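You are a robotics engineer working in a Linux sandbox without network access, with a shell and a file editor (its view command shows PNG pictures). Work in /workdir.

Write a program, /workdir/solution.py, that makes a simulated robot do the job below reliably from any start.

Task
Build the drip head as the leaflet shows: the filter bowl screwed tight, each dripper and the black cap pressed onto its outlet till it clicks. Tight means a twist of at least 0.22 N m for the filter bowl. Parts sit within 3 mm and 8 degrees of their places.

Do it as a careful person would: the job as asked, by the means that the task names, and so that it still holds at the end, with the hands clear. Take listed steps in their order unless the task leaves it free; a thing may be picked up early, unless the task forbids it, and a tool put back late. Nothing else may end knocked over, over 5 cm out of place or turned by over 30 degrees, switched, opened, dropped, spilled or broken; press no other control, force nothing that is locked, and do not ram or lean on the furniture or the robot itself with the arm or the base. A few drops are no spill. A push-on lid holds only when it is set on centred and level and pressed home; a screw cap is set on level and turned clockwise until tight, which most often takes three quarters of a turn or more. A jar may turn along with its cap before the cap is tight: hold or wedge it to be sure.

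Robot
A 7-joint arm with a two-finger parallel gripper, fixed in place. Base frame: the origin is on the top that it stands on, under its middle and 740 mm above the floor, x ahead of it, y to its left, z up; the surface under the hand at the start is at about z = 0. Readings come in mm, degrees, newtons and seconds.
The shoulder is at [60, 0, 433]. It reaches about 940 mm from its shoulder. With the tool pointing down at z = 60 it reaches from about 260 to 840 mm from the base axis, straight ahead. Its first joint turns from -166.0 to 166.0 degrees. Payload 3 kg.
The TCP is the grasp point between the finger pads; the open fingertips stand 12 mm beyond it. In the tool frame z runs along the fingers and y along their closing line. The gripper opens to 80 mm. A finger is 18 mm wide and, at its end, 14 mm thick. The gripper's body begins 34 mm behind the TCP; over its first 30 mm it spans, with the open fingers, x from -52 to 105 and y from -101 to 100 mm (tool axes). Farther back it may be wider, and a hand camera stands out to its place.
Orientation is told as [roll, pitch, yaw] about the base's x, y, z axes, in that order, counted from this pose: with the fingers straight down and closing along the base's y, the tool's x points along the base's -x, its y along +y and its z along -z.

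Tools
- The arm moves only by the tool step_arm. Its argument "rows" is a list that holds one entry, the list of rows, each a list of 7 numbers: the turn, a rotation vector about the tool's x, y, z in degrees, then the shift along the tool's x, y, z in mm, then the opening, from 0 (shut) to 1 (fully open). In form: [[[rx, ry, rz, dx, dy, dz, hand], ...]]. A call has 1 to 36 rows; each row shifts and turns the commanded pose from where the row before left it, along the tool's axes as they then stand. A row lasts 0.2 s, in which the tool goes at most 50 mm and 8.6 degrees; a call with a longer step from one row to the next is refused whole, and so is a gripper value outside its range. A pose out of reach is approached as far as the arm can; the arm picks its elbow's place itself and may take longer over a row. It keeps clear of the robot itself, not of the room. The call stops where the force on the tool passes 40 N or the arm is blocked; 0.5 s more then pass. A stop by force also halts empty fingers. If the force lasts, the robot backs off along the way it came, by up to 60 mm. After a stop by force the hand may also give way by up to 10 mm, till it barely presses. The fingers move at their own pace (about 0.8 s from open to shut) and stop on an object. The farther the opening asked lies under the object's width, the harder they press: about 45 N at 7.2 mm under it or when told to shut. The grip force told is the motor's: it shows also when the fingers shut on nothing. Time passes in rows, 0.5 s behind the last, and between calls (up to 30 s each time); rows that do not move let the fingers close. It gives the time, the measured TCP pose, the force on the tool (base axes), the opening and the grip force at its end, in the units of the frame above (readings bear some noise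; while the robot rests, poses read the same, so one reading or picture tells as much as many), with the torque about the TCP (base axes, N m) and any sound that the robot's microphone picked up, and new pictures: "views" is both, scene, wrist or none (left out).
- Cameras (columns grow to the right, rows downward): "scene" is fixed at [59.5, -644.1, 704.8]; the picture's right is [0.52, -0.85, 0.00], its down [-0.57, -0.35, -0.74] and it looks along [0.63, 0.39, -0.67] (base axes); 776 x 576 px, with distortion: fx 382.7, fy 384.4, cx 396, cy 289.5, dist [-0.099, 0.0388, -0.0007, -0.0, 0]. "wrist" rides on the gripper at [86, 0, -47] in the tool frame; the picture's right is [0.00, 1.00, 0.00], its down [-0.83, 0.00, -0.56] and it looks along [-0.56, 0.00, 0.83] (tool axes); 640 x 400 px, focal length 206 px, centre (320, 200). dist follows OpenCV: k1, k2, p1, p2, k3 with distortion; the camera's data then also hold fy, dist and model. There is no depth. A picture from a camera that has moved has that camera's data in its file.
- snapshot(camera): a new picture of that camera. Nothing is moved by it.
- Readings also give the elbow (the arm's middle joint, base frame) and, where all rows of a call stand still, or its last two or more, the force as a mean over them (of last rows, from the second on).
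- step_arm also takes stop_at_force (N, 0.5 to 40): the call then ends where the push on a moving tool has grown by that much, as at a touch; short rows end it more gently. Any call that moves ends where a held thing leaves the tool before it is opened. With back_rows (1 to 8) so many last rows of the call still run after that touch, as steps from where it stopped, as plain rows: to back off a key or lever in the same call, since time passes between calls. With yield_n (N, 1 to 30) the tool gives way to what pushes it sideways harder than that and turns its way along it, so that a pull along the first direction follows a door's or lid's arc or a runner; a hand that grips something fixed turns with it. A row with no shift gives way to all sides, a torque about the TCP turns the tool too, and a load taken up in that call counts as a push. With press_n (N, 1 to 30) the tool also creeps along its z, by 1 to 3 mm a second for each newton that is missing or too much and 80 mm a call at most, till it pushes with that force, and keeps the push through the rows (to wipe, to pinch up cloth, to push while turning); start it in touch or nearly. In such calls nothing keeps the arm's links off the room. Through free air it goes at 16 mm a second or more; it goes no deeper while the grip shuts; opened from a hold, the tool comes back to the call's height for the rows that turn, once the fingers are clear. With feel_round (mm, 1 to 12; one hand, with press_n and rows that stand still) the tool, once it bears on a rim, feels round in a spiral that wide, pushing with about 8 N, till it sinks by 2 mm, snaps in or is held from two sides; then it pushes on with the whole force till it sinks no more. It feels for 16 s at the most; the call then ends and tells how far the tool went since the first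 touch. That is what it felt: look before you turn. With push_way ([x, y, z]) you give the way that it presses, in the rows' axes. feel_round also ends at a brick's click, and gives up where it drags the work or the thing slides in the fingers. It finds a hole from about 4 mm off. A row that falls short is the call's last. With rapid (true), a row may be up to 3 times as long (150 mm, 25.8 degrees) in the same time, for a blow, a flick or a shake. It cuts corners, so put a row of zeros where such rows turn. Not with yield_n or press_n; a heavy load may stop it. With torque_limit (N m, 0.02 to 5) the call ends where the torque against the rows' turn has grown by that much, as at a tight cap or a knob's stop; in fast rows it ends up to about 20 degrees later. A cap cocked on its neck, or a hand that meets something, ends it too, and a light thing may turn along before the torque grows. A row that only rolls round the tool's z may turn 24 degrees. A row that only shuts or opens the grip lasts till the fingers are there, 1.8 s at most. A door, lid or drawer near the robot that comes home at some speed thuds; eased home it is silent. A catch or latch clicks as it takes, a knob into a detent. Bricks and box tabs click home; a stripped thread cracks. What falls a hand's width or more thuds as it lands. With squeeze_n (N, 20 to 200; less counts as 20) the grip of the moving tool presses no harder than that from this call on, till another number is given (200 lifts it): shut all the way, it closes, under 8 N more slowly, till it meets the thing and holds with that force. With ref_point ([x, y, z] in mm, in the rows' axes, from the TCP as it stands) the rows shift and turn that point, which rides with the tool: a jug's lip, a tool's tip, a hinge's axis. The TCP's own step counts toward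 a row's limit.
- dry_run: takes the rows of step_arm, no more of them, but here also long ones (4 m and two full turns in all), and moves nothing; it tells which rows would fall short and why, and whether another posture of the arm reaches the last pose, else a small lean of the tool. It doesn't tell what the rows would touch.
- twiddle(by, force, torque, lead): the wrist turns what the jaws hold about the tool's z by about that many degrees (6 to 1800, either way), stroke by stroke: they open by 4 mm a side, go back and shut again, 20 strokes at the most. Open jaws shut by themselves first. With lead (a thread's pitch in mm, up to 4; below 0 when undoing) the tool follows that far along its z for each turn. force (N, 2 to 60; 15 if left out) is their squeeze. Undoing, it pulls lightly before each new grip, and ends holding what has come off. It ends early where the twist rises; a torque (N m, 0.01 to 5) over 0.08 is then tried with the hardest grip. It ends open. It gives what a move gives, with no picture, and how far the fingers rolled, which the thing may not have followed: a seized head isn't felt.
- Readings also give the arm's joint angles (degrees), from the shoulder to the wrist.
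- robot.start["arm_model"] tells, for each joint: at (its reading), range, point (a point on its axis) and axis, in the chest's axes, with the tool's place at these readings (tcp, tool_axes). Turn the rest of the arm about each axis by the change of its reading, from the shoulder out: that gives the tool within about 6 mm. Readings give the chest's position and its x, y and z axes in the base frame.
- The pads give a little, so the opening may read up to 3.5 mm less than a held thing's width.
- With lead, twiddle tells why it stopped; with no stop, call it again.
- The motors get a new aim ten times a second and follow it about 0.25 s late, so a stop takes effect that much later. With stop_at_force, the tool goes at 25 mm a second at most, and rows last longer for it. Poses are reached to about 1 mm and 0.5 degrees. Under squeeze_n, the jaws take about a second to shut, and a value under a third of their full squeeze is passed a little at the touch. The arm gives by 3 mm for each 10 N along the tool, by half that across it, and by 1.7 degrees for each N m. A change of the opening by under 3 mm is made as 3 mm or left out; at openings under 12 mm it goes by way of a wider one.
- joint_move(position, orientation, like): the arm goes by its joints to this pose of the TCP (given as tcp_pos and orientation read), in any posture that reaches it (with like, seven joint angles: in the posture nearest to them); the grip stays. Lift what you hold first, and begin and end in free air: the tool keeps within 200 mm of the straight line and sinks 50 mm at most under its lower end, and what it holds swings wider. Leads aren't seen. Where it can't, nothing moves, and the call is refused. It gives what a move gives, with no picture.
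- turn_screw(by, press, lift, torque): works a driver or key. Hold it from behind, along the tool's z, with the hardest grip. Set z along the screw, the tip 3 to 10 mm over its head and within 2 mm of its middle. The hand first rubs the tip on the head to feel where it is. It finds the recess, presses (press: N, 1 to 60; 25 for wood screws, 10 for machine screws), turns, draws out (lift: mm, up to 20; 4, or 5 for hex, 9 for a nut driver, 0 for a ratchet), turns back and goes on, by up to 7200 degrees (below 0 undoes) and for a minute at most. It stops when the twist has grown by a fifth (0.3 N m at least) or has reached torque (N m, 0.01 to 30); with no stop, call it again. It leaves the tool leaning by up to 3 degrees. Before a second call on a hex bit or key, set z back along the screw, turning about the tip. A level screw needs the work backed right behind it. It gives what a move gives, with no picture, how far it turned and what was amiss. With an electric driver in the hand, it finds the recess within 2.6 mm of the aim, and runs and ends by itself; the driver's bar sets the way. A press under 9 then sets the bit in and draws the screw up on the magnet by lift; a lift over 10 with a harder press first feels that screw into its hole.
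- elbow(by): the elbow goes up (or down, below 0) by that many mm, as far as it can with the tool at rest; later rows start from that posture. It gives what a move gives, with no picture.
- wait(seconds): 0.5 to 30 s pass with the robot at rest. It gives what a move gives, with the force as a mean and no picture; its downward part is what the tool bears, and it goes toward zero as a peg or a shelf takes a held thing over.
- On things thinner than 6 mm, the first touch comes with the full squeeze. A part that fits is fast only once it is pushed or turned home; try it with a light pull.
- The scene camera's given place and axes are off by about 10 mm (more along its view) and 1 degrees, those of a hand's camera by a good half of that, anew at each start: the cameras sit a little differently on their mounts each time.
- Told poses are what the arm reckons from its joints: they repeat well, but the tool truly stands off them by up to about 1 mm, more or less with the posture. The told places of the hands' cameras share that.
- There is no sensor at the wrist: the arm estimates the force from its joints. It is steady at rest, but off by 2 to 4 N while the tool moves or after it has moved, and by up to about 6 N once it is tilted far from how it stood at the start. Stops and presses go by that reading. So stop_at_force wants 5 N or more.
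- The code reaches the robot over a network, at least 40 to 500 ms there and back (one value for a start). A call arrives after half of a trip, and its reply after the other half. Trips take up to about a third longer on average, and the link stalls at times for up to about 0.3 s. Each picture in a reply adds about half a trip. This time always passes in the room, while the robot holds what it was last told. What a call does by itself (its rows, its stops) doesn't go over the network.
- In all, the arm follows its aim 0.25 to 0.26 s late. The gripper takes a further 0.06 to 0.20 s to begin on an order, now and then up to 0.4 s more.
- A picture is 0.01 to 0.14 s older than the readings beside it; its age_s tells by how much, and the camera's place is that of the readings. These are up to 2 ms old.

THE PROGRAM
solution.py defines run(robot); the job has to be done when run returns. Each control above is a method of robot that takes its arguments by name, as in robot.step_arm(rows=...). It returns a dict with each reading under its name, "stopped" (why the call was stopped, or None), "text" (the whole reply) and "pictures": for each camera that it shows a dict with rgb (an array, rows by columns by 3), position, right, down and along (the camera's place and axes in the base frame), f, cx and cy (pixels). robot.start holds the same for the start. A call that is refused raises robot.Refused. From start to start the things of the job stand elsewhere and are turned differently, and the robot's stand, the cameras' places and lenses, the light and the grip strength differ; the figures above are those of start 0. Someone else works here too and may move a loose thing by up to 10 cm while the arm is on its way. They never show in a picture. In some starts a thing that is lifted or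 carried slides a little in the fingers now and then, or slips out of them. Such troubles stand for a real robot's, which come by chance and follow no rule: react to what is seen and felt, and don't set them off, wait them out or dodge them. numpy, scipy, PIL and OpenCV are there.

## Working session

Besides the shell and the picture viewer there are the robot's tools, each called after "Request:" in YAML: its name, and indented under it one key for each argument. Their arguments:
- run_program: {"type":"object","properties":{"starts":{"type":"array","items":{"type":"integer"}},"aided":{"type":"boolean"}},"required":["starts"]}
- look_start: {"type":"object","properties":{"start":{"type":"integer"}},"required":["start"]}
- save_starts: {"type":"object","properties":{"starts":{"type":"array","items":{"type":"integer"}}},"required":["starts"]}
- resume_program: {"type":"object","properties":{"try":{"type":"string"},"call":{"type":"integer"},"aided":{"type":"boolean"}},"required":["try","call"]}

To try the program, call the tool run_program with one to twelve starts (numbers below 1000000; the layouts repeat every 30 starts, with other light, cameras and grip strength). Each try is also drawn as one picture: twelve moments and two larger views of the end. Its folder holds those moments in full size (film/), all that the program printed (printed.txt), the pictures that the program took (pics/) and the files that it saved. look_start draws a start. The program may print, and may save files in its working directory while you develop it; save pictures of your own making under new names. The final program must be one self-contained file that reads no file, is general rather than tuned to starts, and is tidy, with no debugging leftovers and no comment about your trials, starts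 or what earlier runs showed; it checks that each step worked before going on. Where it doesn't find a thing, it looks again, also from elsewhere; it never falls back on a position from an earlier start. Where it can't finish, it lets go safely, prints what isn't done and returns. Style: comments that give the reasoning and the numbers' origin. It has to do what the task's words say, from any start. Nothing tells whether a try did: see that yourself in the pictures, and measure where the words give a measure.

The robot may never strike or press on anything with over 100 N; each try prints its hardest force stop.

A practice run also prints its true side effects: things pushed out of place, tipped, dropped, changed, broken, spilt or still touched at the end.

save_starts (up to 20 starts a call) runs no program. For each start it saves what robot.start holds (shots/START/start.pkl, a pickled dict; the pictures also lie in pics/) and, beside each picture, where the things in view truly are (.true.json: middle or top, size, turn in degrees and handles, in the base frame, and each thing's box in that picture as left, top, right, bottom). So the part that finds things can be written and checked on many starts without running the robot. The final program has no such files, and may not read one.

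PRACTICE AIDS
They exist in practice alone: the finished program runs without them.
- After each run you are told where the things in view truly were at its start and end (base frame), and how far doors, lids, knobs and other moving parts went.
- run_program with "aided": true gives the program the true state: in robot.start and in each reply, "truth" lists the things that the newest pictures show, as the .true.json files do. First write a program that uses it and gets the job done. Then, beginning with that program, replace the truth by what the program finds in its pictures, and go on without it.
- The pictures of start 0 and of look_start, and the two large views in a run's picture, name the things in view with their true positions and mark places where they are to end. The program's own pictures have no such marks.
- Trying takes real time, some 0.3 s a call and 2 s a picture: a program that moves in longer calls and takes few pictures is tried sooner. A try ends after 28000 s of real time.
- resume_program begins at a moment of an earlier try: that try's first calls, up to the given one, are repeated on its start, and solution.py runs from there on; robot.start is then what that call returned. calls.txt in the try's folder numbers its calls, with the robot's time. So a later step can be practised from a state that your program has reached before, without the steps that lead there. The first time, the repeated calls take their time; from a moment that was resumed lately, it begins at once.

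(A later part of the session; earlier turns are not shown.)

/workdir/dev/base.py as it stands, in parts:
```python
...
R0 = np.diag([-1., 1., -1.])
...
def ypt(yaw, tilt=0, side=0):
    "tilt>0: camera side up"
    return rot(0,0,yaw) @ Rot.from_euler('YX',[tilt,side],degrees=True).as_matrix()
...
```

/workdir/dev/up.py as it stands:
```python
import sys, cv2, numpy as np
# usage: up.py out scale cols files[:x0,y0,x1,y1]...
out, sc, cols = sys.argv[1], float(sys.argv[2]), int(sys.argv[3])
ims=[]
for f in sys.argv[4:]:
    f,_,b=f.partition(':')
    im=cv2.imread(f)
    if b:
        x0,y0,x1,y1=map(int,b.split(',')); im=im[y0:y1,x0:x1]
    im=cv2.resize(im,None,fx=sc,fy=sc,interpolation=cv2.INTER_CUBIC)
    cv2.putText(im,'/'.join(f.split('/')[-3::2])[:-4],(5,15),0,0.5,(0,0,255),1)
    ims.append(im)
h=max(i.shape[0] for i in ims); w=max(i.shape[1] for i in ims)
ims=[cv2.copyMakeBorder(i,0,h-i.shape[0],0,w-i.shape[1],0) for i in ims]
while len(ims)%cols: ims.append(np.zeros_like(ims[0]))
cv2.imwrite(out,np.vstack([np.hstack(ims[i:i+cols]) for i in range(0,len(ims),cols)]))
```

Request:
run_program:
  starts: [0,1,2,3,4,5,7,8,9,11,12,13]
  aided: true

```text
start 0: the program ran to its end; ended at 27 s after 14 calls; force stops 0; side effects: none; picture: runs/008_start0/film.png
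truly, at the start (base frame, mm): filter screen middle [728.0, 29.0, 31.0], turned -7.0 degrees; rubber gasket middle [788.0, -71.0, 12.0], turned 91.0 degrees; filter bowl middle [752.0, 288.0, 27.0], turned 120.0 degrees; blue dripper middle [720.0, 134.0, 10.0], turned 67.0 degrees; red dripper middle [679.0, 197.0, 10.0], turned -121.0 degrees; blanking cap middle [799.0, 381.0, 10.0], turned 111.0 degrees; yellow dripper middle [711.0, 443.0, 10.0], turned 57.0 degrees; red dripper middle [771.0, 77.0, 10.0], turned 82.0 degrees; green dripper middle [824.0, -137.0, 10.0], turned -51.0 degrees; leaflet middle [375.0, 699.0, 133.0], turned 91.0 degrees; leaflet middle [384.0, 80.0, 133.0], turned 75.0 degrees; ignition lead boot middle [178.0, 209.0, 7.0], turned 91.0 degrees; long axle sleeve middle [705.0, 487.0, 19.0], turned 91.0 degrees; ignition lead boot middle [180.0, 149.0, 7.0], turned 91.0 degrees
truly, at the end (base frame, mm): filter screen middle [728.0, 29.0, 31.0], turned -7.0 degrees; rubber gasket middle [788.0, -71.0, 12.0], turned 91.0 degrees; filter bowl middle [752.0, 288.0, 27.0], turned 120.0 degrees; blue dripper middle [720.0, 134.0, 10.0], turned 67.0 degrees; red dripper middle [679.0, 197.0, 10.0], turned -121.0 degrees; blanking cap middle [799.0, 381.0, 10.0], turned 111.0 degrees; yellow dripper middle [711.0, 443.0, 10.0], turned 57.0 degrees; red dripper middle [771.0, 77.0, 10.0], turned 82.0 degrees; green dripper middle [824.0, -137.0, 10.0], turned -51.0 degrees

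start 1: the program ran to its end; ended at 21 s after 14 calls; force stops 0; side effects: none; picture: runs/008_start1/film.png
truly, at the start (base frame, mm): filter screen middle [671.0, -36.0, 31.0], turned -95.0 degrees; rubber gasket middle [731.0, -1.0, 12.0], turned 95.0 degrees; filter bowl middle [548.0, 29.0, 27.0], turned 175.0 degrees; blue dripper middle [696.0, 348.0, 10.0], turned 151.0 degrees; red dripper middle [742.0, 108.0, 10.0], turned 160.0 degrees; blanking cap middle [641.0, 233.0, 10.0], turned -173.0 degrees; yellow dripper middle [732.0, 434.0, 10.0], turned -132.0 degrees; red dripper middle [646.0, 432.0, 10.0], turned -134.0 degrees; green dripper middle [626.0, 164.0, 10.0], turned 106.0 degrees; leaflet middle [354.0, 214.0, 133.0], turned 102.0 degrees; leaflet middle [265.0, 738.0, 133.0], turned 95.0 degrees
truly, at the end (base frame, mm): filter screen middle [671.0, -36.0, 31.0], turned -95.0 degrees; rubber gasket middle [731.0, -1.0, 12.0], turned 95.0 degrees; filter bowl middle [548.0, 29.0, 27.0], turned 175.0 degrees; blue dripper middle [696.0, 348.0, 10.0], turned 151.0 degrees; red dripper middle [742.0, 108.0, 10.0], turned 160.0 degrees; blanking cap middle [641.0, 233.0, 10.0], turned -173.0 degrees; yellow dripper middle [732.0, 434.0, 10.0], turned -132.0 degrees; red dripper middle [646.0, 432.0, 10.0], turned -134.0 degrees; green dripper middle [626.0, 164.0, 10.0], turned 106.0 degrees

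start 2: the program ran to its end; ended at 28 s after 14 calls; force stops 0; side effects: none; picture: runs/008_start2/film.png
truly, at the start (base frame, mm): filter screen middle [686.0, 80.0, 31.0], turned 118.0 degrees; rubber gasket middle [836.0, -84.0, 12.0], turned 94.0 degrees; filter bowl middle [685.0, -44.0, 27.0], turned -1.0 degrees; blue dripper middle [709.0, 319.0, 10.0], turned 10.0 degrees; red dripper middle [775.0, 147.0, 10.0], turned 131.0 degrees; blanking cap middle [836.0, 69.0, 10.0], turned 98.0 degrees; yellow dripper middle [827.0, 133.0, 10.0], turned 119.0 degrees; red dripper middle [765.0, 278.0, 10.0], turned 16.0 degrees; green dripper middle [826.0, -12.0, 10.0], turned -73.0 degrees; leaflet middle [426.0, 86.0, 133.0], turned 74.0 degrees
truly, at the end (base frame, mm): filter screen middle [686.0, 80.0, 31.0], turned 118.0 degrees; rubber gasket middle [836.0, -84.0, 12.0], turned 94.0 degrees; filter bowl middle [685.0, -44.0, 27.0], turned -1.0 degrees; blue dripper middle [709.0, 319.0, 10.0], turned 10.0 degrees; red dripper middle [775.0, 147.0, 10.0], turned 131.0 degrees; blanking cap middle [836.0, 69.0, 10.0], turned 98.0 degrees; yellow dripper middle [827.0, 133.0, 10.0], turned 119.0 degrees; red dripper middle [765.0, 278.0, 10.0], turned 16.0 degrees; green dripper middle [826.0, -12.0, 10.0], turned -73.0 degrees; leaflet middle [390.0, 667.0, 133.0], turned 94.0 degrees; ignition lead boot middle [181.0, 658.0, 7.0], turned 94.0 degrees; ignition lead boot middle [185.0, 598.0, 7.0], turned 94.0 degrees

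start 3: the program ran to its end; ended at 25 s after 14 calls; force stops 0; side effects: none; picture: runs/008_start3/film.png
truly, at the start (base frame, mm): filter screen middle [680.0, 97.0, 31.0], turned -60.0 degrees; rubber gasket middle [747.0, -171.0, 12.0], turned 87.0 degrees; filter bowl middle [568.0, -175.0, 27.0], turned -4.0 degrees; blue dripper middle [677.0, -85.0, 10.0], turned -103.0 degrees; red dripper middle [626.0, 61.0, 10.0], turned 24.0 degrees; blanking cap middle [600.0, 338.0, 10.0], turned -17.0 degrees; yellow dripper middle [806.0, -91.0, 10.0], turned 84.0 degrees; red dripper middle [591.0, -92.0, 10.0], turned -26.0 degrees; green dripper middle [771.0, -244.0, 10.0], turned 42.0 degrees
truly, at the end (base frame, mm): filter screen middle [680.0, 97.0, 31.0], turned -60.0 degrees; rubber gasket middle [747.0, -171.0, 12.0], turned 87.0 degrees; filter bowl middle [568.0, -175.0, 27.0], turned -4.0 degrees; blue dripper middle [677.0, -85.0, 10.0], turned -103.0 degrees; red dripper middle [626.0, 61.0, 10.0], turned 24.0 degrees; blanking cap middle [600.0, 338.0, 10.0], turned -17.0 degrees; yellow dripper middle [806.0, -91.0, 10.0], turned 84.0 degrees; red dripper middle [591.0, -92.0, 10.0], turned -26.0 degrees; green dripper middle [771.0, -244.0, 10.0], turned 42.0 degrees; leaflet middle [395.0, 629.0, 133.0], turned 87.0 degrees; ignition lead boot middle [187.0, 645.0, 7.0], turned 87.0 degrees; ignition lead boot middle [183.0, 585.0, 7.0], turned 87.0 degrees

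start 4: the program ran to its end; ended at 23 s after 14 calls; force stops 0; side effects: none; picture: runs/008_start4/film.png
truly, at the start (base frame, mm): filter screen middle [739.0, 163.0, 31.0], turned 13.0 degrees; rubber gasket middle [693.0, -109.0, 12.0], turned 87.0 degrees; filter bowl middle [688.0, -13.0, 27.0], turned 47.0 degrees; blue dripper middle [699.0, 212.0, 10.0], turned -41.0 degrees; red dripper middle [692.0, -166.0, 10.0], turned -51.0 degrees; blanking cap middle [528.0, 376.0, 10.0], turned -138.0 degrees; yellow dripper middle [568.0, 31.0, 10.0], turned -23.0 degrees; red dripper middle [585.0, 90.0, 10.0], turned 158.0 degrees; green dripper middle [529.0, -97.0, 10.0], turned -176.0 degrees; leaflet middle [341.0, 53.0, 133.0], turned 92.0 degrees
truly, at the end (base frame, mm): filter screen middle [739.0, 163.0, 31.0], turned 13.0 degrees; rubber gasket middle [693.0, -109.0, 12.0], turned 87.0 degrees; filter bowl middle [688.0, -13.0, 27.0], turned 47.0 degrees; blue dripper middle [699.0, 212.0, 10.0], turned -41.0 degrees; red dripper middle [692.0, -166.0, 10.0], turned -51.0 degrees; blanking cap middle [528.0, 376.0, 10.0], turned -138.0 degrees; yellow dripper middle [568.0, 31.0, 10.0], turned -23.0 degrees; red dripper middle [585.0, 90.0, 10.0], turned 158.0 degrees; leaflet middle [341.0, 690.0, 133.0], turned 87.0 degrees; ignition lead boot middle [129.0, 646.0, 7.0], turned 87.0 degrees; ignition lead boot middle [132.0, 706.0, 7.0], turned 87.0 degrees

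start 5: the program ran to its end; ended at 22 s after 14 calls; force stops 0; side effects: none; picture: runs/008_start5/film.png
truly, at the start (base frame, mm): filter screen middle [496.0, 364.0, 31.0], turned -54.0 degrees; rubber gasket middle [599.0, 558.0, 12.0], turned 141.0 degrees; filter bowl middle [468.0, 630.0, 27.0], turned -33.0 degrees; blue dripper middle [553.0, 514.0, 10.0], turned -36.0 degrees; red dripper middle [279.0, 703.0, 10.0], turned 80.0 degrees; blanking cap middle [240.0, 749.0, 10.0], turned -154.0 degrees; yellow dripper middle [375.0, 402.0, 10.0], turned -82.0 degrees; red dripper middle [384.0, 731.0, 10.0], turned -112.0 degrees; green dripper middle [357.0, 633.0, 10.0], turned -141.0 degrees
truly, at the end (base frame, mm): filter screen middle [496.0, 364.0, 31.0], turned -54.0 degrees; rubber gasket middle [599.0, 558.0, 12.0], turned 141.0 degrees; filter bowl middle [468.0, 630.0, 27.0], turned -33.0 degrees; blue dripper middle [553.0, 514.0, 10.0], turned -36.0 degrees; red dripper middle [279.0, 703.0, 10.0], turned 80.0 degrees; blanking cap middle [240.0, 749.0, 10.0], turned -154.0 degrees; yellow dripper middle [375.0, 402.0, 10.0], turned -82.0 degrees; red dripper middle [384.0, 731.0, 10.0], turned -112.0 degrees; green dripper middle [357.0, 633.0, 10.0], turned -141.0 degrees; leaflet middle [190.0, 372.0, 133.0], turned 136.0 degrees

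start 7: the program ran to its end; ended at 20 s after 14 calls; force stops 0; side effects: none; picture: runs/008_start7/film.png
truly, at the start (base frame, mm): filter screen middle [588.0, -126.0, 31.0], turned 114.0 degrees; rubber gasket middle [741.0, -202.0, 12.0], turned 83.0 degrees; filter bowl middle [763.0, -27.0, 27.0], turned 145.0 degrees; blue dripper middle [746.0, 234.0, 10.0], turned -161.0 degrees; red dripper middle [591.0, -195.0, 10.0], turned 73.0 degrees; blanking cap middle [697.0, 252.0, 10.0], turned -59.0 degrees; yellow dripper middle [728.0, 299.0, 10.0], turned 97.0 degrees; red dripper middle [706.0, 91.0, 10.0], turned 29.0 degrees; green dripper middle [745.0, 146.0, 10.0], turned 55.0 degrees; leaflet middle [379.0, 120.0, 133.0], turned 84.0 degrees
truly, at the end (base frame, mm): filter screen middle [588.0, -126.0, 31.0], turned 114.0 degrees; rubber gasket middle [741.0, -202.0, 12.0], turned 83.0 degrees; filter bowl middle [763.0, -27.0, 27.0], turned 145.0 degrees; blue dripper middle [746.0, 234.0, 10.0], turned -161.0 degrees; red dripper middle [591.0, -195.0, 10.0], turned 73.0 degrees; blanking cap middle [697.0, 252.0, 10.0], turned -59.0 degrees; yellow dripper middle [728.0, 299.0, 10.0], turned 97.0 degrees; red dripper middle [706.0, 91.0, 10.0], turned 29.0 degrees; green dripper middle [745.0, 146.0, 10.0], turned 55.0 degrees; leaflet middle [443.0, 619.0, 133.0], turned 83.0 degrees; ignition lead boot middle [236.0, 649.0, 7.0], turned 83.0 degrees; ignition lead boot middle [228.0, 590.0, 7.0], turned 83.0 degrees

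start 8: the program ran to its end; ended at 26 s after 14 calls; force stops 0; side effects: none; picture: runs/008_start8/film.png
truly, at the start (base frame, mm): filter screen middle [559.0, 22.0, 31.0], turned -169.0 degrees; rubber gasket middle [736.0, -47.0, 12.0], turned 87.0 degrees; filter bowl middle [663.0, 137.0, 27.0], turned 0.0 degrees; blue dripper middle [759.0, 289.0, 10.0], turned 67.0 degrees; red dripper middle [587.0, -56.0, 10.0], turned -83.0 degrees; blanking cap middle [718.0, 198.0, 10.0], turned 10.0 degrees; yellow dripper middle [671.0, 239.0, 10.0], turned -179.0 degrees; red dripper middle [799.0, 72.0, 10.0], turned -177.0 degrees; green dripper middle [760.0, 123.0, 10.0], turned 24.0 degrees; leaflet middle [371.0, 123.0, 133.0], turned 95.0 degrees; ignition lead boot middle [148.0, 276.0, 7.0], turned 87.0 degrees; ignition lead boot middle [145.0, 217.0, 7.0], turned 87.0 degrees
truly, at the end (base frame, mm): filter screen middle [559.0, 22.0, 31.0], turned -169.0 degrees; rubber gasket middle [736.0, -47.0, 12.0], turned 87.0 degrees; filter bowl middle [663.0, 137.0, 27.0], turned 0.0 degrees; blue dripper middle [759.0, 289.0, 10.0], turned 67.0 degrees; red dripper middle [587.0, -56.0, 10.0], turned -83.0 degrees; blanking cap middle [718.0, 198.0, 10.0], turned 10.0 degrees; yellow dripper middle [671.0, 239.0, 10.0], turned -179.0 degrees; red dripper middle [799.0, 72.0, 10.0], turned -177.0 degrees; green dripper middle [760.0, 123.0, 10.0], turned 24.0 degrees

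start 9: the program ran to its end; ended at 21 s after 14 calls; force stops 0; side effects: none; picture: runs/008_start9/film.png
truly, at the start (base frame, mm): filter screen middle [771.0, -82.0, 31.0], turned -50.0 degrees; rubber gasket middle [761.0, -144.0, 12.0], turned 86.0 degrees; filter bowl middle [646.0, -139.0, 27.0], turned -34.0 degrees; blue dripper middle [655.0, 296.0, 10.0], turned -3.0 degrees; red dripper middle [669.0, 199.0, 10.0], turned 138.0 degrees; blanking cap middle [737.0, 289.0, 10.0], turned -146.0 degrees; yellow dripper middle [638.0, 86.0, 10.0], turned 113.0 degrees; red dripper middle [723.0, -58.0, 10.0], turned -141.0 degrees; green dripper middle [707.0, 132.0, 10.0], turned -97.0 degrees; leaflet middle [405.0, 80.0, 133.0], turned 80.0 degrees
truly, at the end (base frame, mm): filter screen middle [771.0, -82.0, 31.0], turned -50.0 degrees; rubber gasket middle [761.0, -144.0, 12.0], turned 86.0 degrees; filter bowl middle [646.0, -139.0, 27.0], turned -34.0 degrees; blue dripper middle [655.0, 296.0, 10.0], turned -3.0 degrees; red dripper middle [669.0, 199.0, 10.0], turned 138.0 degrees; blanking cap middle [737.0, 289.0, 10.0], turned -146.0 degrees; yellow dripper middle [638.0, 86.0, 10.0], turned 113.0 degrees; red dripper middle [723.0, -58.0, 10.0], turned -141.0 degrees; green dripper middle [707.0, 132.0, 10.0], turned -97.0 degrees; leaflet middle [422.0, 661.0, 133.0], turned 86.0 degrees; ignition lead boot middle [210.0, 621.0, 7.0], turned 86.0 degrees; ignition lead boot middle [214.0, 681.0, 7.0], turned 86.0 degrees

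start 11: the program ran to its end; ended at 26 s after 14 calls; force stops 0; side effects: none; picture: runs/008_start11/film.png
truly, at the start (base frame, mm): filter screen middle [536.0, 386.0, 31.0], turned -178.0 degrees; rubber gasket middle [646.0, 444.0, 12.0], turned 133.0 degrees; filter bowl middle [443.0, 557.0, 27.0], turned 84.0 degrees; blue dripper middle [263.0, 683.0, 10.0], turned 4.0 degrees; red dripper middle [245.0, 741.0, 10.0], turned 83.0 degrees; blanking cap middle [312.0, 744.0, 10.0], turned 162.0 degrees; yellow dripper middle [385.0, 687.0, 10.0], turned -55.0 degrees; red dripper middle [365.0, 624.0, 10.0], turned 37.0 degrees; green dripper middle [461.0, 434.0, 10.0], turned 3.0 degrees; leaflet middle [200.0, 356.0, 133.0], turned 130.0 degrees
truly, at the end (base frame, mm): filter screen middle [536.0, 386.0, 31.0], turned -178.0 degrees; rubber gasket middle [646.0, 444.0, 12.0], turned 133.0 degrees; filter bowl middle [443.0, 557.0, 27.0], turned 84.0 degrees; blue dripper middle [263.0, 683.0, 10.0], turned 4.0 degrees; red dripper middle [245.0, 741.0, 10.0], turned 83.0 degrees; blanking cap middle [312.0, 744.0, 10.0], turned 162.0 degrees; yellow dripper middle [385.0, 687.0, 10.0], turned -55.0 degrees; red dripper middle [365.0, 624.0, 10.0], turned 37.0 degrees; green dripper middle [461.0, 434.0, 10.0], turned 3.0 degrees

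start 12: the program ran to its end; ended at 22 s after 14 calls; force stops 0; side effects: none; picture: runs/008_start12/film.png
truly, at the start (base frame, mm): filter screen middle [620.0, 33.0, 31.0], turned 140.0 degrees; rubber gasket middle [748.0, -118.0, 12.0], turned 78.0 degrees; filter bowl middle [717.0, -24.0, 27.0], turned 73.0 degrees; blue dripper middle [671.0, 124.0, 10.0], turned 94.0 degrees; red dripper middle [640.0, -129.0, 10.0], turned 174.0 degrees; blanking cap middle [676.0, 172.0, 10.0], turned 32.0 degrees; yellow dripper middle [720.0, 66.0, 10.0], turned -9.0 degrees; red dripper middle [747.0, 387.0, 10.0], turned 15.0 degrees; green dripper middle [575.0, -120.0, 10.0], turned -130.0 degrees; leaflet middle [356.0, 58.0, 133.0], turned 84.0 degrees; long axle sleeve middle [709.0, 439.0, 19.0], turned 87.0 degrees; short collar middle [713.0, 504.0, 6.0], turned 87.0 degrees; ignition lead boot middle [162.0, 206.0, 7.0], turned 87.0 degrees
truly, at the end (base frame, mm): filter screen middle [620.0, 33.0, 31.0], turned 140.0 degrees; rubber gasket middle [748.0, -118.0, 12.0], turned 78.0 degrees; filter bowl middle [717.0, -24.0, 27.0], turned 73.0 degrees; blue dripper middle [671.0, 124.0, 10.0], turned 94.0 degrees; red dripper middle [640.0, -129.0, 10.0], turned 174.0 degrees; blanking cap middle [676.0, 172.0, 10.0], turned 32.0 degrees; yellow dripper middle [720.0, 66.0, 10.0], turned -9.0 degrees; red dripper middle [747.0, 387.0, 10.0], turned 15.0 degrees; green dripper middle [575.0, -120.0, 10.0], turned -130.0 degrees

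start 13: the program ran to its end; ended at 21 s after 14 calls; force stops 0; side effects: none; picture: runs/008_start13/film.png
truly, at the start (base frame, mm): filter screen middle [597.0, 418.0, 31.0], turned -85.0 degrees; rubber gasket middle [592.0, 514.0, 12.0], turned 137.0 degrees; filter bowl middle [508.0, 447.0, 27.0], turned 42.0 degrees; blue dripper middle [396.0, 585.0, 10.0], turned -76.0 degrees; red dripper middle [436.0, 673.0, 10.0], turned -117.0 degrees; blanking cap middle [170.0, 562.0, 10.0], turned 79.0 degrees; yellow dripper middle [322.0, 634.0, 10.0], turned 56.0 degrees; red dripper middle [282.0, 780.0, 10.0], turned -176.0 degrees; green dripper middle [553.0, 593.0, 10.0], turned 120.0 degrees
truly, at the end (base frame, mm): filter screen middle [597.0, 418.0, 31.0], turned -85.0 degrees; rubber gasket middle [592.0, 514.0, 12.0], turned 137.0 degrees; filter bowl middle [508.0, 447.0, 27.0], turned 42.0 degrees; blue dripper middle [396.0, 585.0, 10.0], turned -76.0 degrees; red dripper middle [436.0, 673.0, 10.0], turned -117.0 degrees; blanking cap middle [170.0, 562.0, 10.0], turned 79.0 degrees; yellow dripper middle [322.0, 634.0, 10.0], turned 56.0 degrees; red dripper middle [282.0, 780.0, 10.0], turned -176.0 degrees; green dripper middle [553.0, 593.0, 10.0], turned 120.0 degrees; leaflet middle [129.0, 384.0, 133.0], turned 128.0 degrees
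```

```bash
cd /workdir && python3 - <<'E'
import pickle,cv2,numpy as np
ims=[]
for s in [0,1,2,3,4,5,7,8,9,11,12,13]:
    L=pickle.load(open(f'runs/008_start{s}/log.pkl','rb'))
    az=45 if s in (5,11,13) else 15
    l=[l for l in L if l['tag']=='survey' and abs(np.degrees(np.arctan2(l['p'][1],l['p'][0]))-az)<3][0]
    im=l['pic']['rgb'][::-1,::-1,::-1].copy(); cv2.putText(im,str(s),(10,30),0,1,(0,0,255),2); ims.append(im)
cv2.imwrite('dev/a.png',np.vstack([np.hstack(ims[i:i+3]) for i in range(0,12,3)]))
E
```

```text
(no output)
```

View /workdir/dev/a.png

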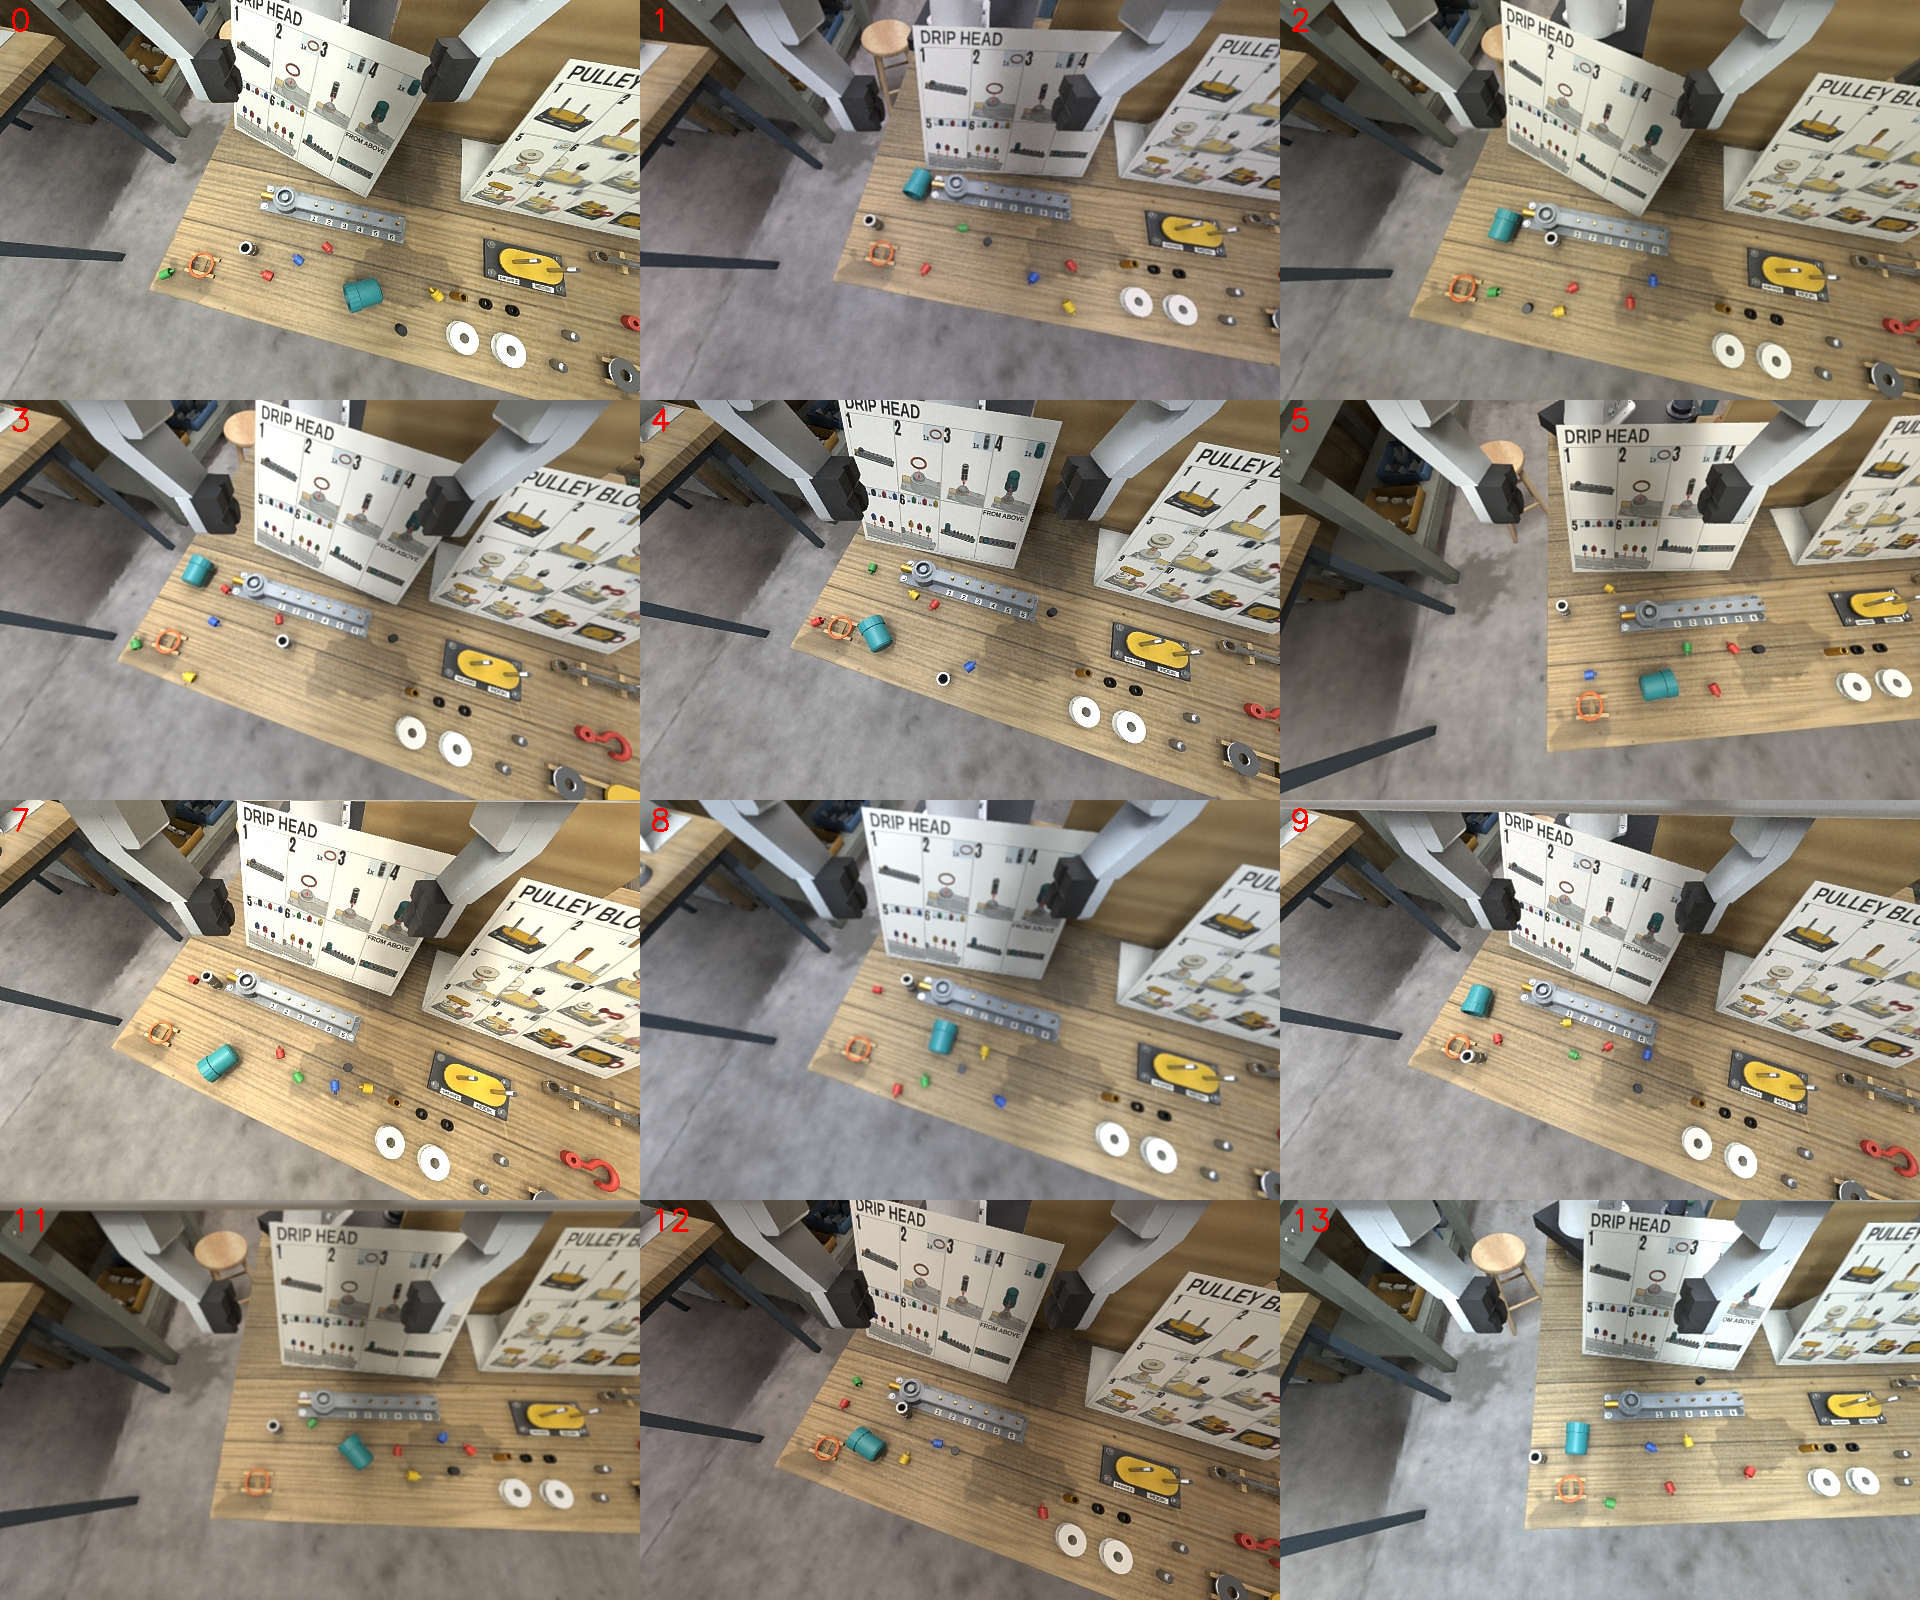

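```bash
cd /workdir
python3 - <<'E'
import pickle,cv2,numpy as np
L=pickle.load(open('runs/007_start6/log.pkl','rb'))
def ortho(c,z,x0=540,x1=700,y0=30,y1=430,s=4):
    X,Y=np.meshgrid(np.arange(x0,x1,1/s),np.arange(y0,y1,1/s),indexing='ij')
    P=np.stack([X,Y,0*X+z],-1)-c['position']
    d=P@c['along']; u=c['f']*(P@c['right'])/d+c['cx']; v=c['f']*(P@c['down'])/d+c['cy']
    im=cv2.remap(c['rgb'][:,:,::-1].copy(),(u-.5).astype('f4'),(v-.5).astype('f4'),cv2.INTER_CUBIC)
    for y in range(40,y1,20): cv2.line(im,((y-y0)*s,0),((y-y0)*s,8),(0,0,255)); cv2.putText(im,str(y),((y-y0)*s-12,20),0,.4,(0,0,255))
    for x in range(x0,x1,20): cv2.line(im,(0,(x-x0)*s),(8,(x-x0)*s),(0,0,255)); cv2.putText(im,str(x),(10,(x-x0)*s+4),0,.4,(0,0,255))
    return im
cv2.imwrite('dev/a.png',np.vstack([ortho(L[4]['pic'],5),ortho(L[14]['pic'],5)]))
E
python3 dev/up.py dev/b.png 2.5 1 runs/007_start6/pics/062_wrist.png:150,60,500,330 
```

```text
(no output)
```

View /workdir/dev/a.png

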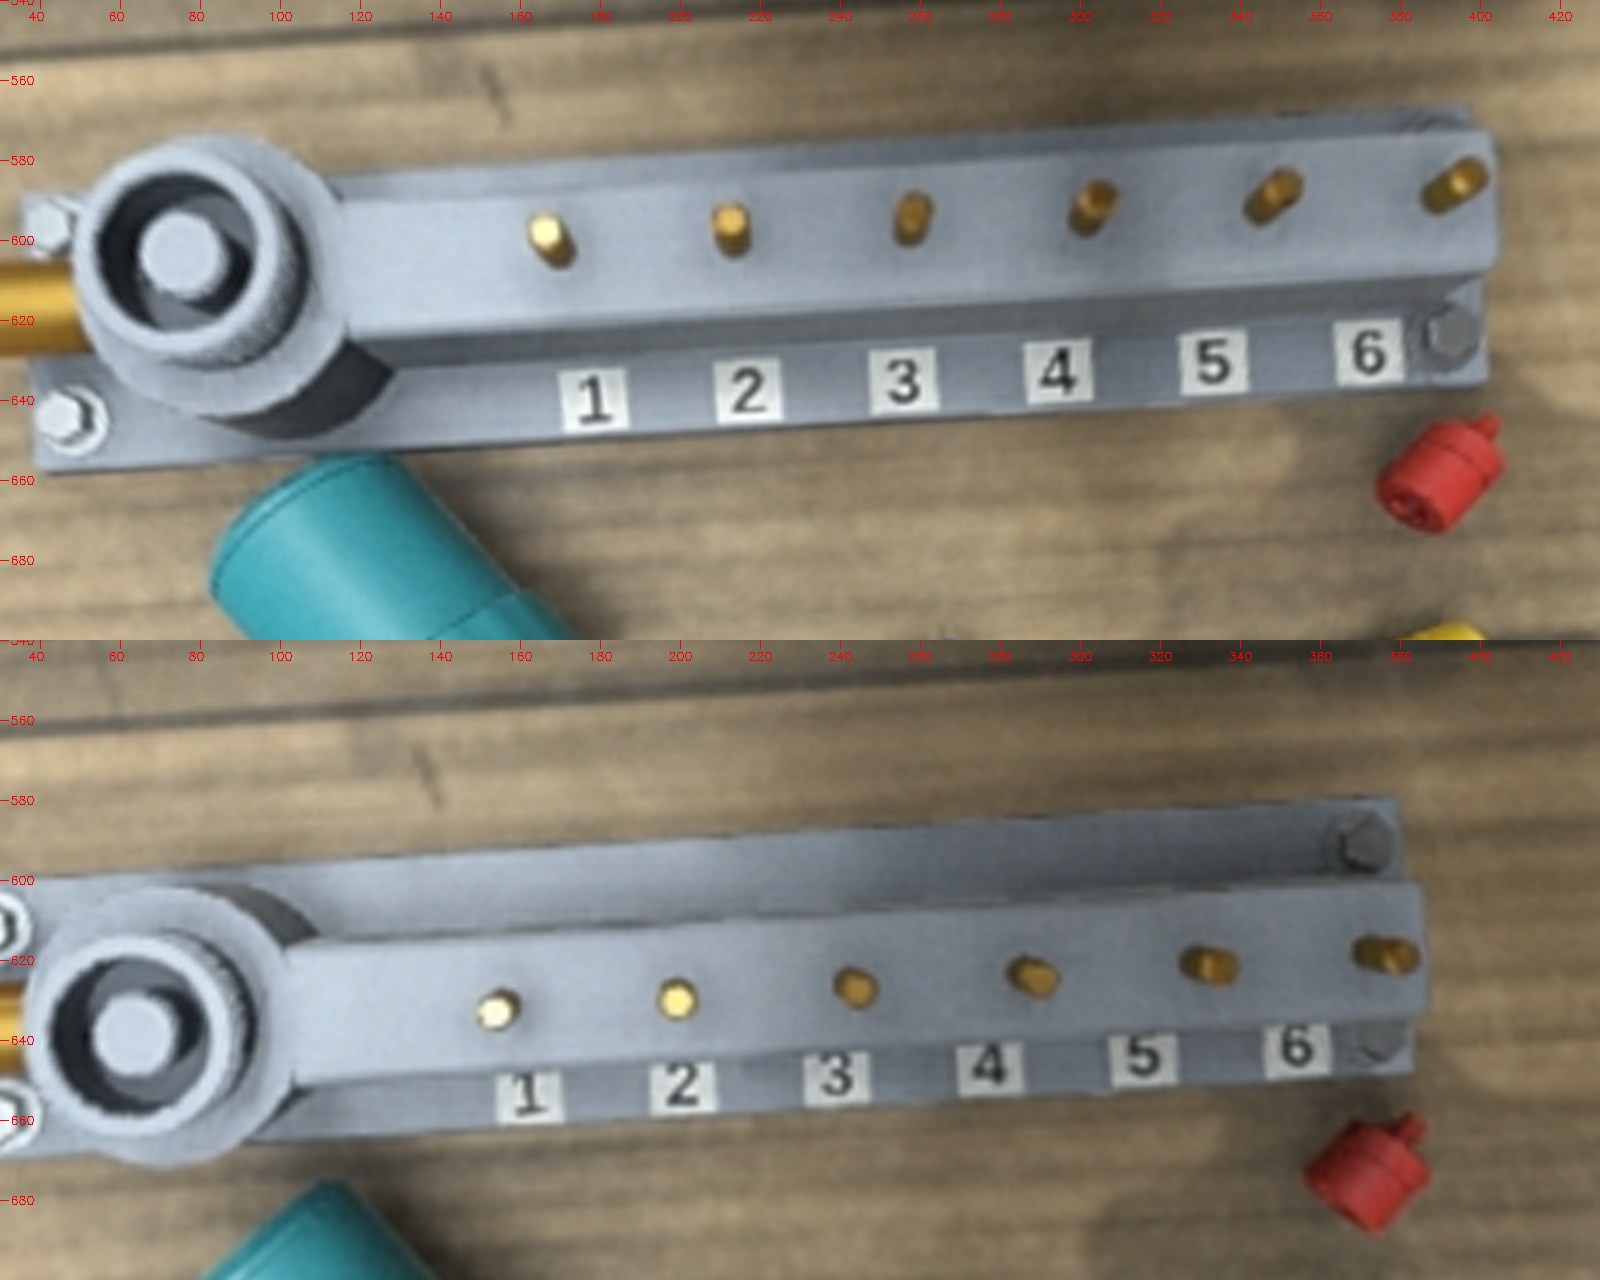

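```bash
cd /workdir && cat > dev/fitdims.py <<'E'
import pickle,cv2,sys,numpy as np
from scipy.spatial.transform import Rotation as Rot
from scipy.ndimage import map_coordinates, gaussian_filter
from scipy.optimize import least_squares
class V:
    def __init__(s,pic):
        s.rgb=pic['rgb']; s.R0=Rot.from_matrix(np.column_stack([pic['right'],pic['down'],pic['along']])).as_matrix(); s.p0=np.array(pic['position']); s.f0=pic['f']
        a=gaussian_filter(s.rgb.astype('f4'),(.6,.6,0)); s.ch=[a.mean(2),a[...,0]-a[...,2]]
    def set(s,P):
        s.R=s.R0@Rot.from_rotvec([P['r0'],P['r1'],P['r2']],degrees=True).as_matrix(); s.p=s.p0+s.R0@[P['t0'],P['t1'],P['t2']]; s.f=s.f0+P['df']
    def proj(s,X):
        c=(X-s.p)@s.R; return c[:,:2]/np.maximum(c[:,2:],1)*s.f+[319.5,199.5]
Z=np.array([0,0,1.])
def seg(a,b,n,o):
    a,b=np.array(a,float),np.array(b,float); t=((np.arange(n)+1)/(n+1))[:,None]
    return a+t*(b-a),np.tile((b-a)/np.linalg.norm(b-a),(n,1)),np.tile(np.array(o,float),(n,1)),np.ones(n,bool)
def circ(x,z,r,n,cam=None,k=0):
    a=np.arange(n)*2*np.pi/n; m=np.c_[np.cos(a),np.sin(a),0*a]; X=m*r+[x,0,z]; ok=np.ones(n,bool)
    if k: ok=(((cam-X)*m).sum(1)>0)!=((cam-X)[:,2]*k>0)
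    return X,np.cross(Z,m),m+k*Z,ok
def sides(x,z0,z1,r,cam,n=3):
    d=np.hypot(cam[0]-x,cam[1]); th=np.arctan2(cam[1],cam[0]-x); o=[]
    for s in(-1,1):
        a=th+s*np.arccos(min(r/d,1)); m=np.array([np.cos(a),np.sin(a),0]); o.append(seg(m*r+[x,0,z0],m*r+[x,0,z1],n,m))
    return o
def outline(P,cam):
    o=[]; add=lambda c,ch,sg:o.append((*c,np.full(len(c[0]),ch),np.full(len(c[0]),sg)))
    x0,x1,w,h=P['px0'],P['px1'],P['pw'],P['ph']
    zz=lambda near: 0 if near else h
    add(seg([x0,-w,zz(cam[1]<-35)],[x1,-w,zz(cam[1]<-35)],30,[0,-1,0]),1,-1); add(seg([x0,w,zz(cam[1]>35)],[x1,w,zz(cam[1]>35)],30,[0,1,0]),1,-1)
    add(seg([x0,-w,zz(cam[0]<-57)],[x0,w,zz(cam[0]<-57)],10,[-1,0,0]),1,-1); add(seg([x1,-w,zz(cam[0]>298)],[x1,w,zz(cam[0]>298)],10,[1,0,0]),1,-1)
    for i in range(6):
        x=P['o1']+i*P['pitch']; a,b,y=P['lw'],P['lh'],P['ly']; lx=x+P['ldx']; lz=P['lz']
        for s in(-1,1):
            add(seg([lx+s*a,y-b,lz],[lx+s*a,y+b,lz],3,[s,0,0]),0,1); add(seg([lx-a,y+s*b,lz],[lx+a,y+s*b,lz],3,[0,s,0]),0,1)
        add(circ(x,P['bz1'],P['br'],10,cam,1),1,1); add(circ(x,P['bz0'],P['br'],10,cam,-1),1,1)
        for c in sides(x,P['bz0'],P['bz1'],P['br'],cam): add(c,1,1)
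    add(circ(0,P['nz'],P['nri'],24),0,-1); add(circ(0,P['gz'],P['gr'],16),0,1)
    return [np.concatenate(c) for c in zip(*o)]
def solid(X):
    r=np.hypot(X[...,0],X[...,1]); z=X[...,2]
    return ((abs(X[...,1])<15)&(X[...,0]>25)&(X[...,0]<287)&(z<26))|((r<30)&(z<32))|((r<21)&(r>17.5)&(z<45))|((abs(X[...,1])<9)&(X[...,0]<0)&(X[...,0]>-62)&(z<27))
def world(P,v):
    v.set(P); R=Rot.from_euler('z',P['yaw'],degrees=True).as_matrix(); t=np.array([P['x'],P['y'],P['z']]); cam=(v.p-t)@R
    X,T,O,ok,ch,sg=outline(P,cam); return X,T,O,ok,ch,sg,R,t,cam
def fit(P,views,free,radii,draw=False):
    for rad in radii:
        tg=[]
        for v in views:
            X,T,O,ok,ch,sg,R,t,cam=world(P,v); W=X@R.T+t
            d=cam-X; d/=np.linalg.norm(d,axis=1)[:,None]
            ok=ok&~solid(X[:,None]+d[:,None]*np.r_[-40:-3:3.,3:60:3.][None,:,None]*1.0)[:,13:].any(1)
            u=v.proj(W); tt=v.proj(W+.1*T@R.T)-u; n=np.c_[tt[:,1],-tt[:,0]]; n/=np.linalg.norm(n,axis=1)[:,None]+1e-12
            n*=np.sign((n*(v.proj(W+.1*O@R.T)-u)).sum(1))[:,None]
            ok&=(u[:,0]>5)&(u[:,0]<634)&(u[:,1]>5)&(u[:,1]<394)&~((u[:,1]>245)&(abs(abs(u[:,0]-320)-90-(u[:,1]-250)*.9)<70))
            s=np.arange(-rad-1,rad+1.01,.25); S=u[:,None]+n[:,None]*s[None,:,None]
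            pr=np.where(ch[:,None]==0,*[map_coordinates(c,[S[...,1],S[...,0]],order=1,mode='nearest') for c in v.ch])*sg[:,None]
            g=(pr[:,:-8]-pr[:,8:]); s=s[4:-4]; k=np.argmax(g*np.exp(-.5*(s/rad)**2),1)
            gm=g[np.arange(len(k)),k]; w=np.maximum(g-.6*gm[:,None],0)*(abs(s-s[k][:,None])<2.1); off=(w*s).sum(1)/(w.sum(1)+1e-9)
            ok&=(gm>8)&(k>0)&(k<len(s)-1); tg.append((ok,n,u+n*off[:,None]))
        def res(x):
            Q=dict(P); Q.update(zip(free,x)); r=[]
            for v,(ok,n,q) in zip(views,tg):
                X,_,_,_,_,_,R,t,_=world(Q,v); r.append(((v.proj(X@R.T+t)-q)*n).sum(1)[ok])
            return np.concatenate(r)
        x=np.array([P[k] for k in free])
        for it in range(2):
            r=res(x); J=np.column_stack([(res(x+1e-3*e)-r)/1e-3 for e in np.eye(len(x))])
            dx=0*x
            for _ in range(8):
                w=1/(1+((r+J@dx)/(rad*.2))**2); dx=-np.linalg.solve(J.T@(J*w[:,None])+.01*np.eye(len(x)),J.T@(w*r))
            x=x+dx
        P.update(zip(free,x))
    r=res(x); print('n',len(r),'med',np.median(abs(r)).round(3),{k:round(float(P[k]),2) for k in free})
    if draw:
        ims=[]
        for v,(ok,n,q) in zip(views,tg):
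            X,_,_,_,_,_,R,t,_=world(P,v); im=cv2.resize(v.rgb[:,:,::-1],None,fx=2,fy=2,interpolation=cv2.INTER_CUBIC)
            for u,o in zip(v.proj(X@R.T+t),ok):
                if o: cv2.circle(im,tuple(int(round(c*2+.5)) for c in u),1,(0,0,255),-1)
            ims.append(im)
        return ims
if __name__=='__main__':
    L=pickle.load(open('runs/007_start6/log.pkl','rb')); vs=[V(l['pic']) for l in L]
    P=dict(x=618,y=88,z=0,yaw=93,r0=0,r1=0,r2=0,t0=0,t1=0,t2=0,df=0,px0=-57,px1=298,pw=35,ph=4,o1=80,pitch=38,lw=8,lh=8,ly=-25.5,ldx=0,lz=4,bz0=30,bz1=42,br=3.5,nz=50,nri=16,gz=50,gr=8.5)
    hi=[vs[i] for i in(4,9,10,13,14,17,18)]; mount=['r0','r1','r2','t0','t1','t2']
    fit(P,hi,['x','y','yaw','t0','t1'],[12,10,8,6,5,4])
    fit(P,hi,['x','y','yaw']+mount,[4,3])
    dims=[k for k in P if k not in mount+['x','y','z','yaw','df']]
    fit(P,hi,['x','y','yaw']+mount+dims,[4,3,2])
    ims=fit(P,vs[3:],['x','y','yaw']+mount+dims,[4,3,2,2],True)
    pickle.dump(P,open('dev/P6.pkl','wb'))
    fit(dict(P),vs[3:],['x','y','yaw','df','z']+mount+dims,[2,2])
    cv2.imwrite('dev/a.png',np.vstack([np.hstack([ims[2][:500],ims[4][:500]]),np.hstack([ims[8][:500],ims[12][:500]])]))
E
time python3 dev/fitdims.py
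```

```text
n 1703 med 0.525 {'x': 625.53, 'y': 90.55, 'yaw': 93.36, 't0': 8.54, 't1': -6.55}
n 1597 med 0.388 {'x': 625.43, 'y': 89.9, 'yaw': 93.17, 'r0': -0.41, 'r1': 0.22, 'r2': 0.33, 't0': 7.23, 't1': -9.13, 't2': 2.68}
n 1747 med 0.166 {'x': 625.34, 'y': 93.52, 'yaw': 93.34, 'r0': -0.24, 'r1': 0.24, 'r2': 0.13, 't0': 7.34, 't1': -7.3, 't2': 0.0, 'px0': -64.93, 'px1': 297.99, 'pw': 35.1, 'ph': 3.78, 'o1': 75.69, 'pitch': 38.3, 'lw': 8.2, 'lh': 8.05, 'ly': -25.78, 'ldx': 0.23, 'lz': 5.17, 'bz0': 37.14, 'bz1': 45.76, 'br': 3.29, 'nz': 47.72, 'nri': 16.79, 'gz': 46.42, 'gr': 8.25}
n 3737 med 0.258 {'x': 625.41, 'y': 94.46, 'yaw': 93.31, 'r0': -0.13, 'r1': 0.24, 'r2': 0.19, 't0': 7.16, 't1': -6.37, 't2': 0.46, 'px0': -64.59, 'px1': 295.18, 'pw': 34.71, 'ph': 5.85, 'o1': 75.03, 'pitch': 38.02, 'lw': 8.13, 'lh': 7.8, 'ly': -25.7, 'ldx': 0.11, 'lz': 6.92, 'bz0': 36.84, 'bz1': 47.39, 'br': 3.39, 'nz': 49.36, 'nri': 16.59, 'gz': 47.91, 'gr': 8.42}
n 3734 med 0.242 {'x': 625.48, 'y': 94.48, 'yaw': 93.32, 'df': 0.02, 'z': 2.12, 'r0': -0.11, 'r1': 0.24, 'r2': 0.18, 't0': 7.13, 't1': -6.19, 't2': 0.34, 'px0': -64.72, 'px1': 295.31, 'pw': 34.82, 'ph': 3.66, 'o1': 75.01, 'pitch': 38.02, 'lw': 8.13, 'lh': 7.8, 'ly': -25.64, 'ldx': 0.12, 'lz': 4.98, 'bz0': 34.92, 'bz1': 45.47, 'br': 3.4, 'nz': 47.45, 'nri': 16.59, 'gz': 45.96, 'gr': 8.44}
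real	0m26.240s
user	0m27.815s
sys	0m0.199s
```

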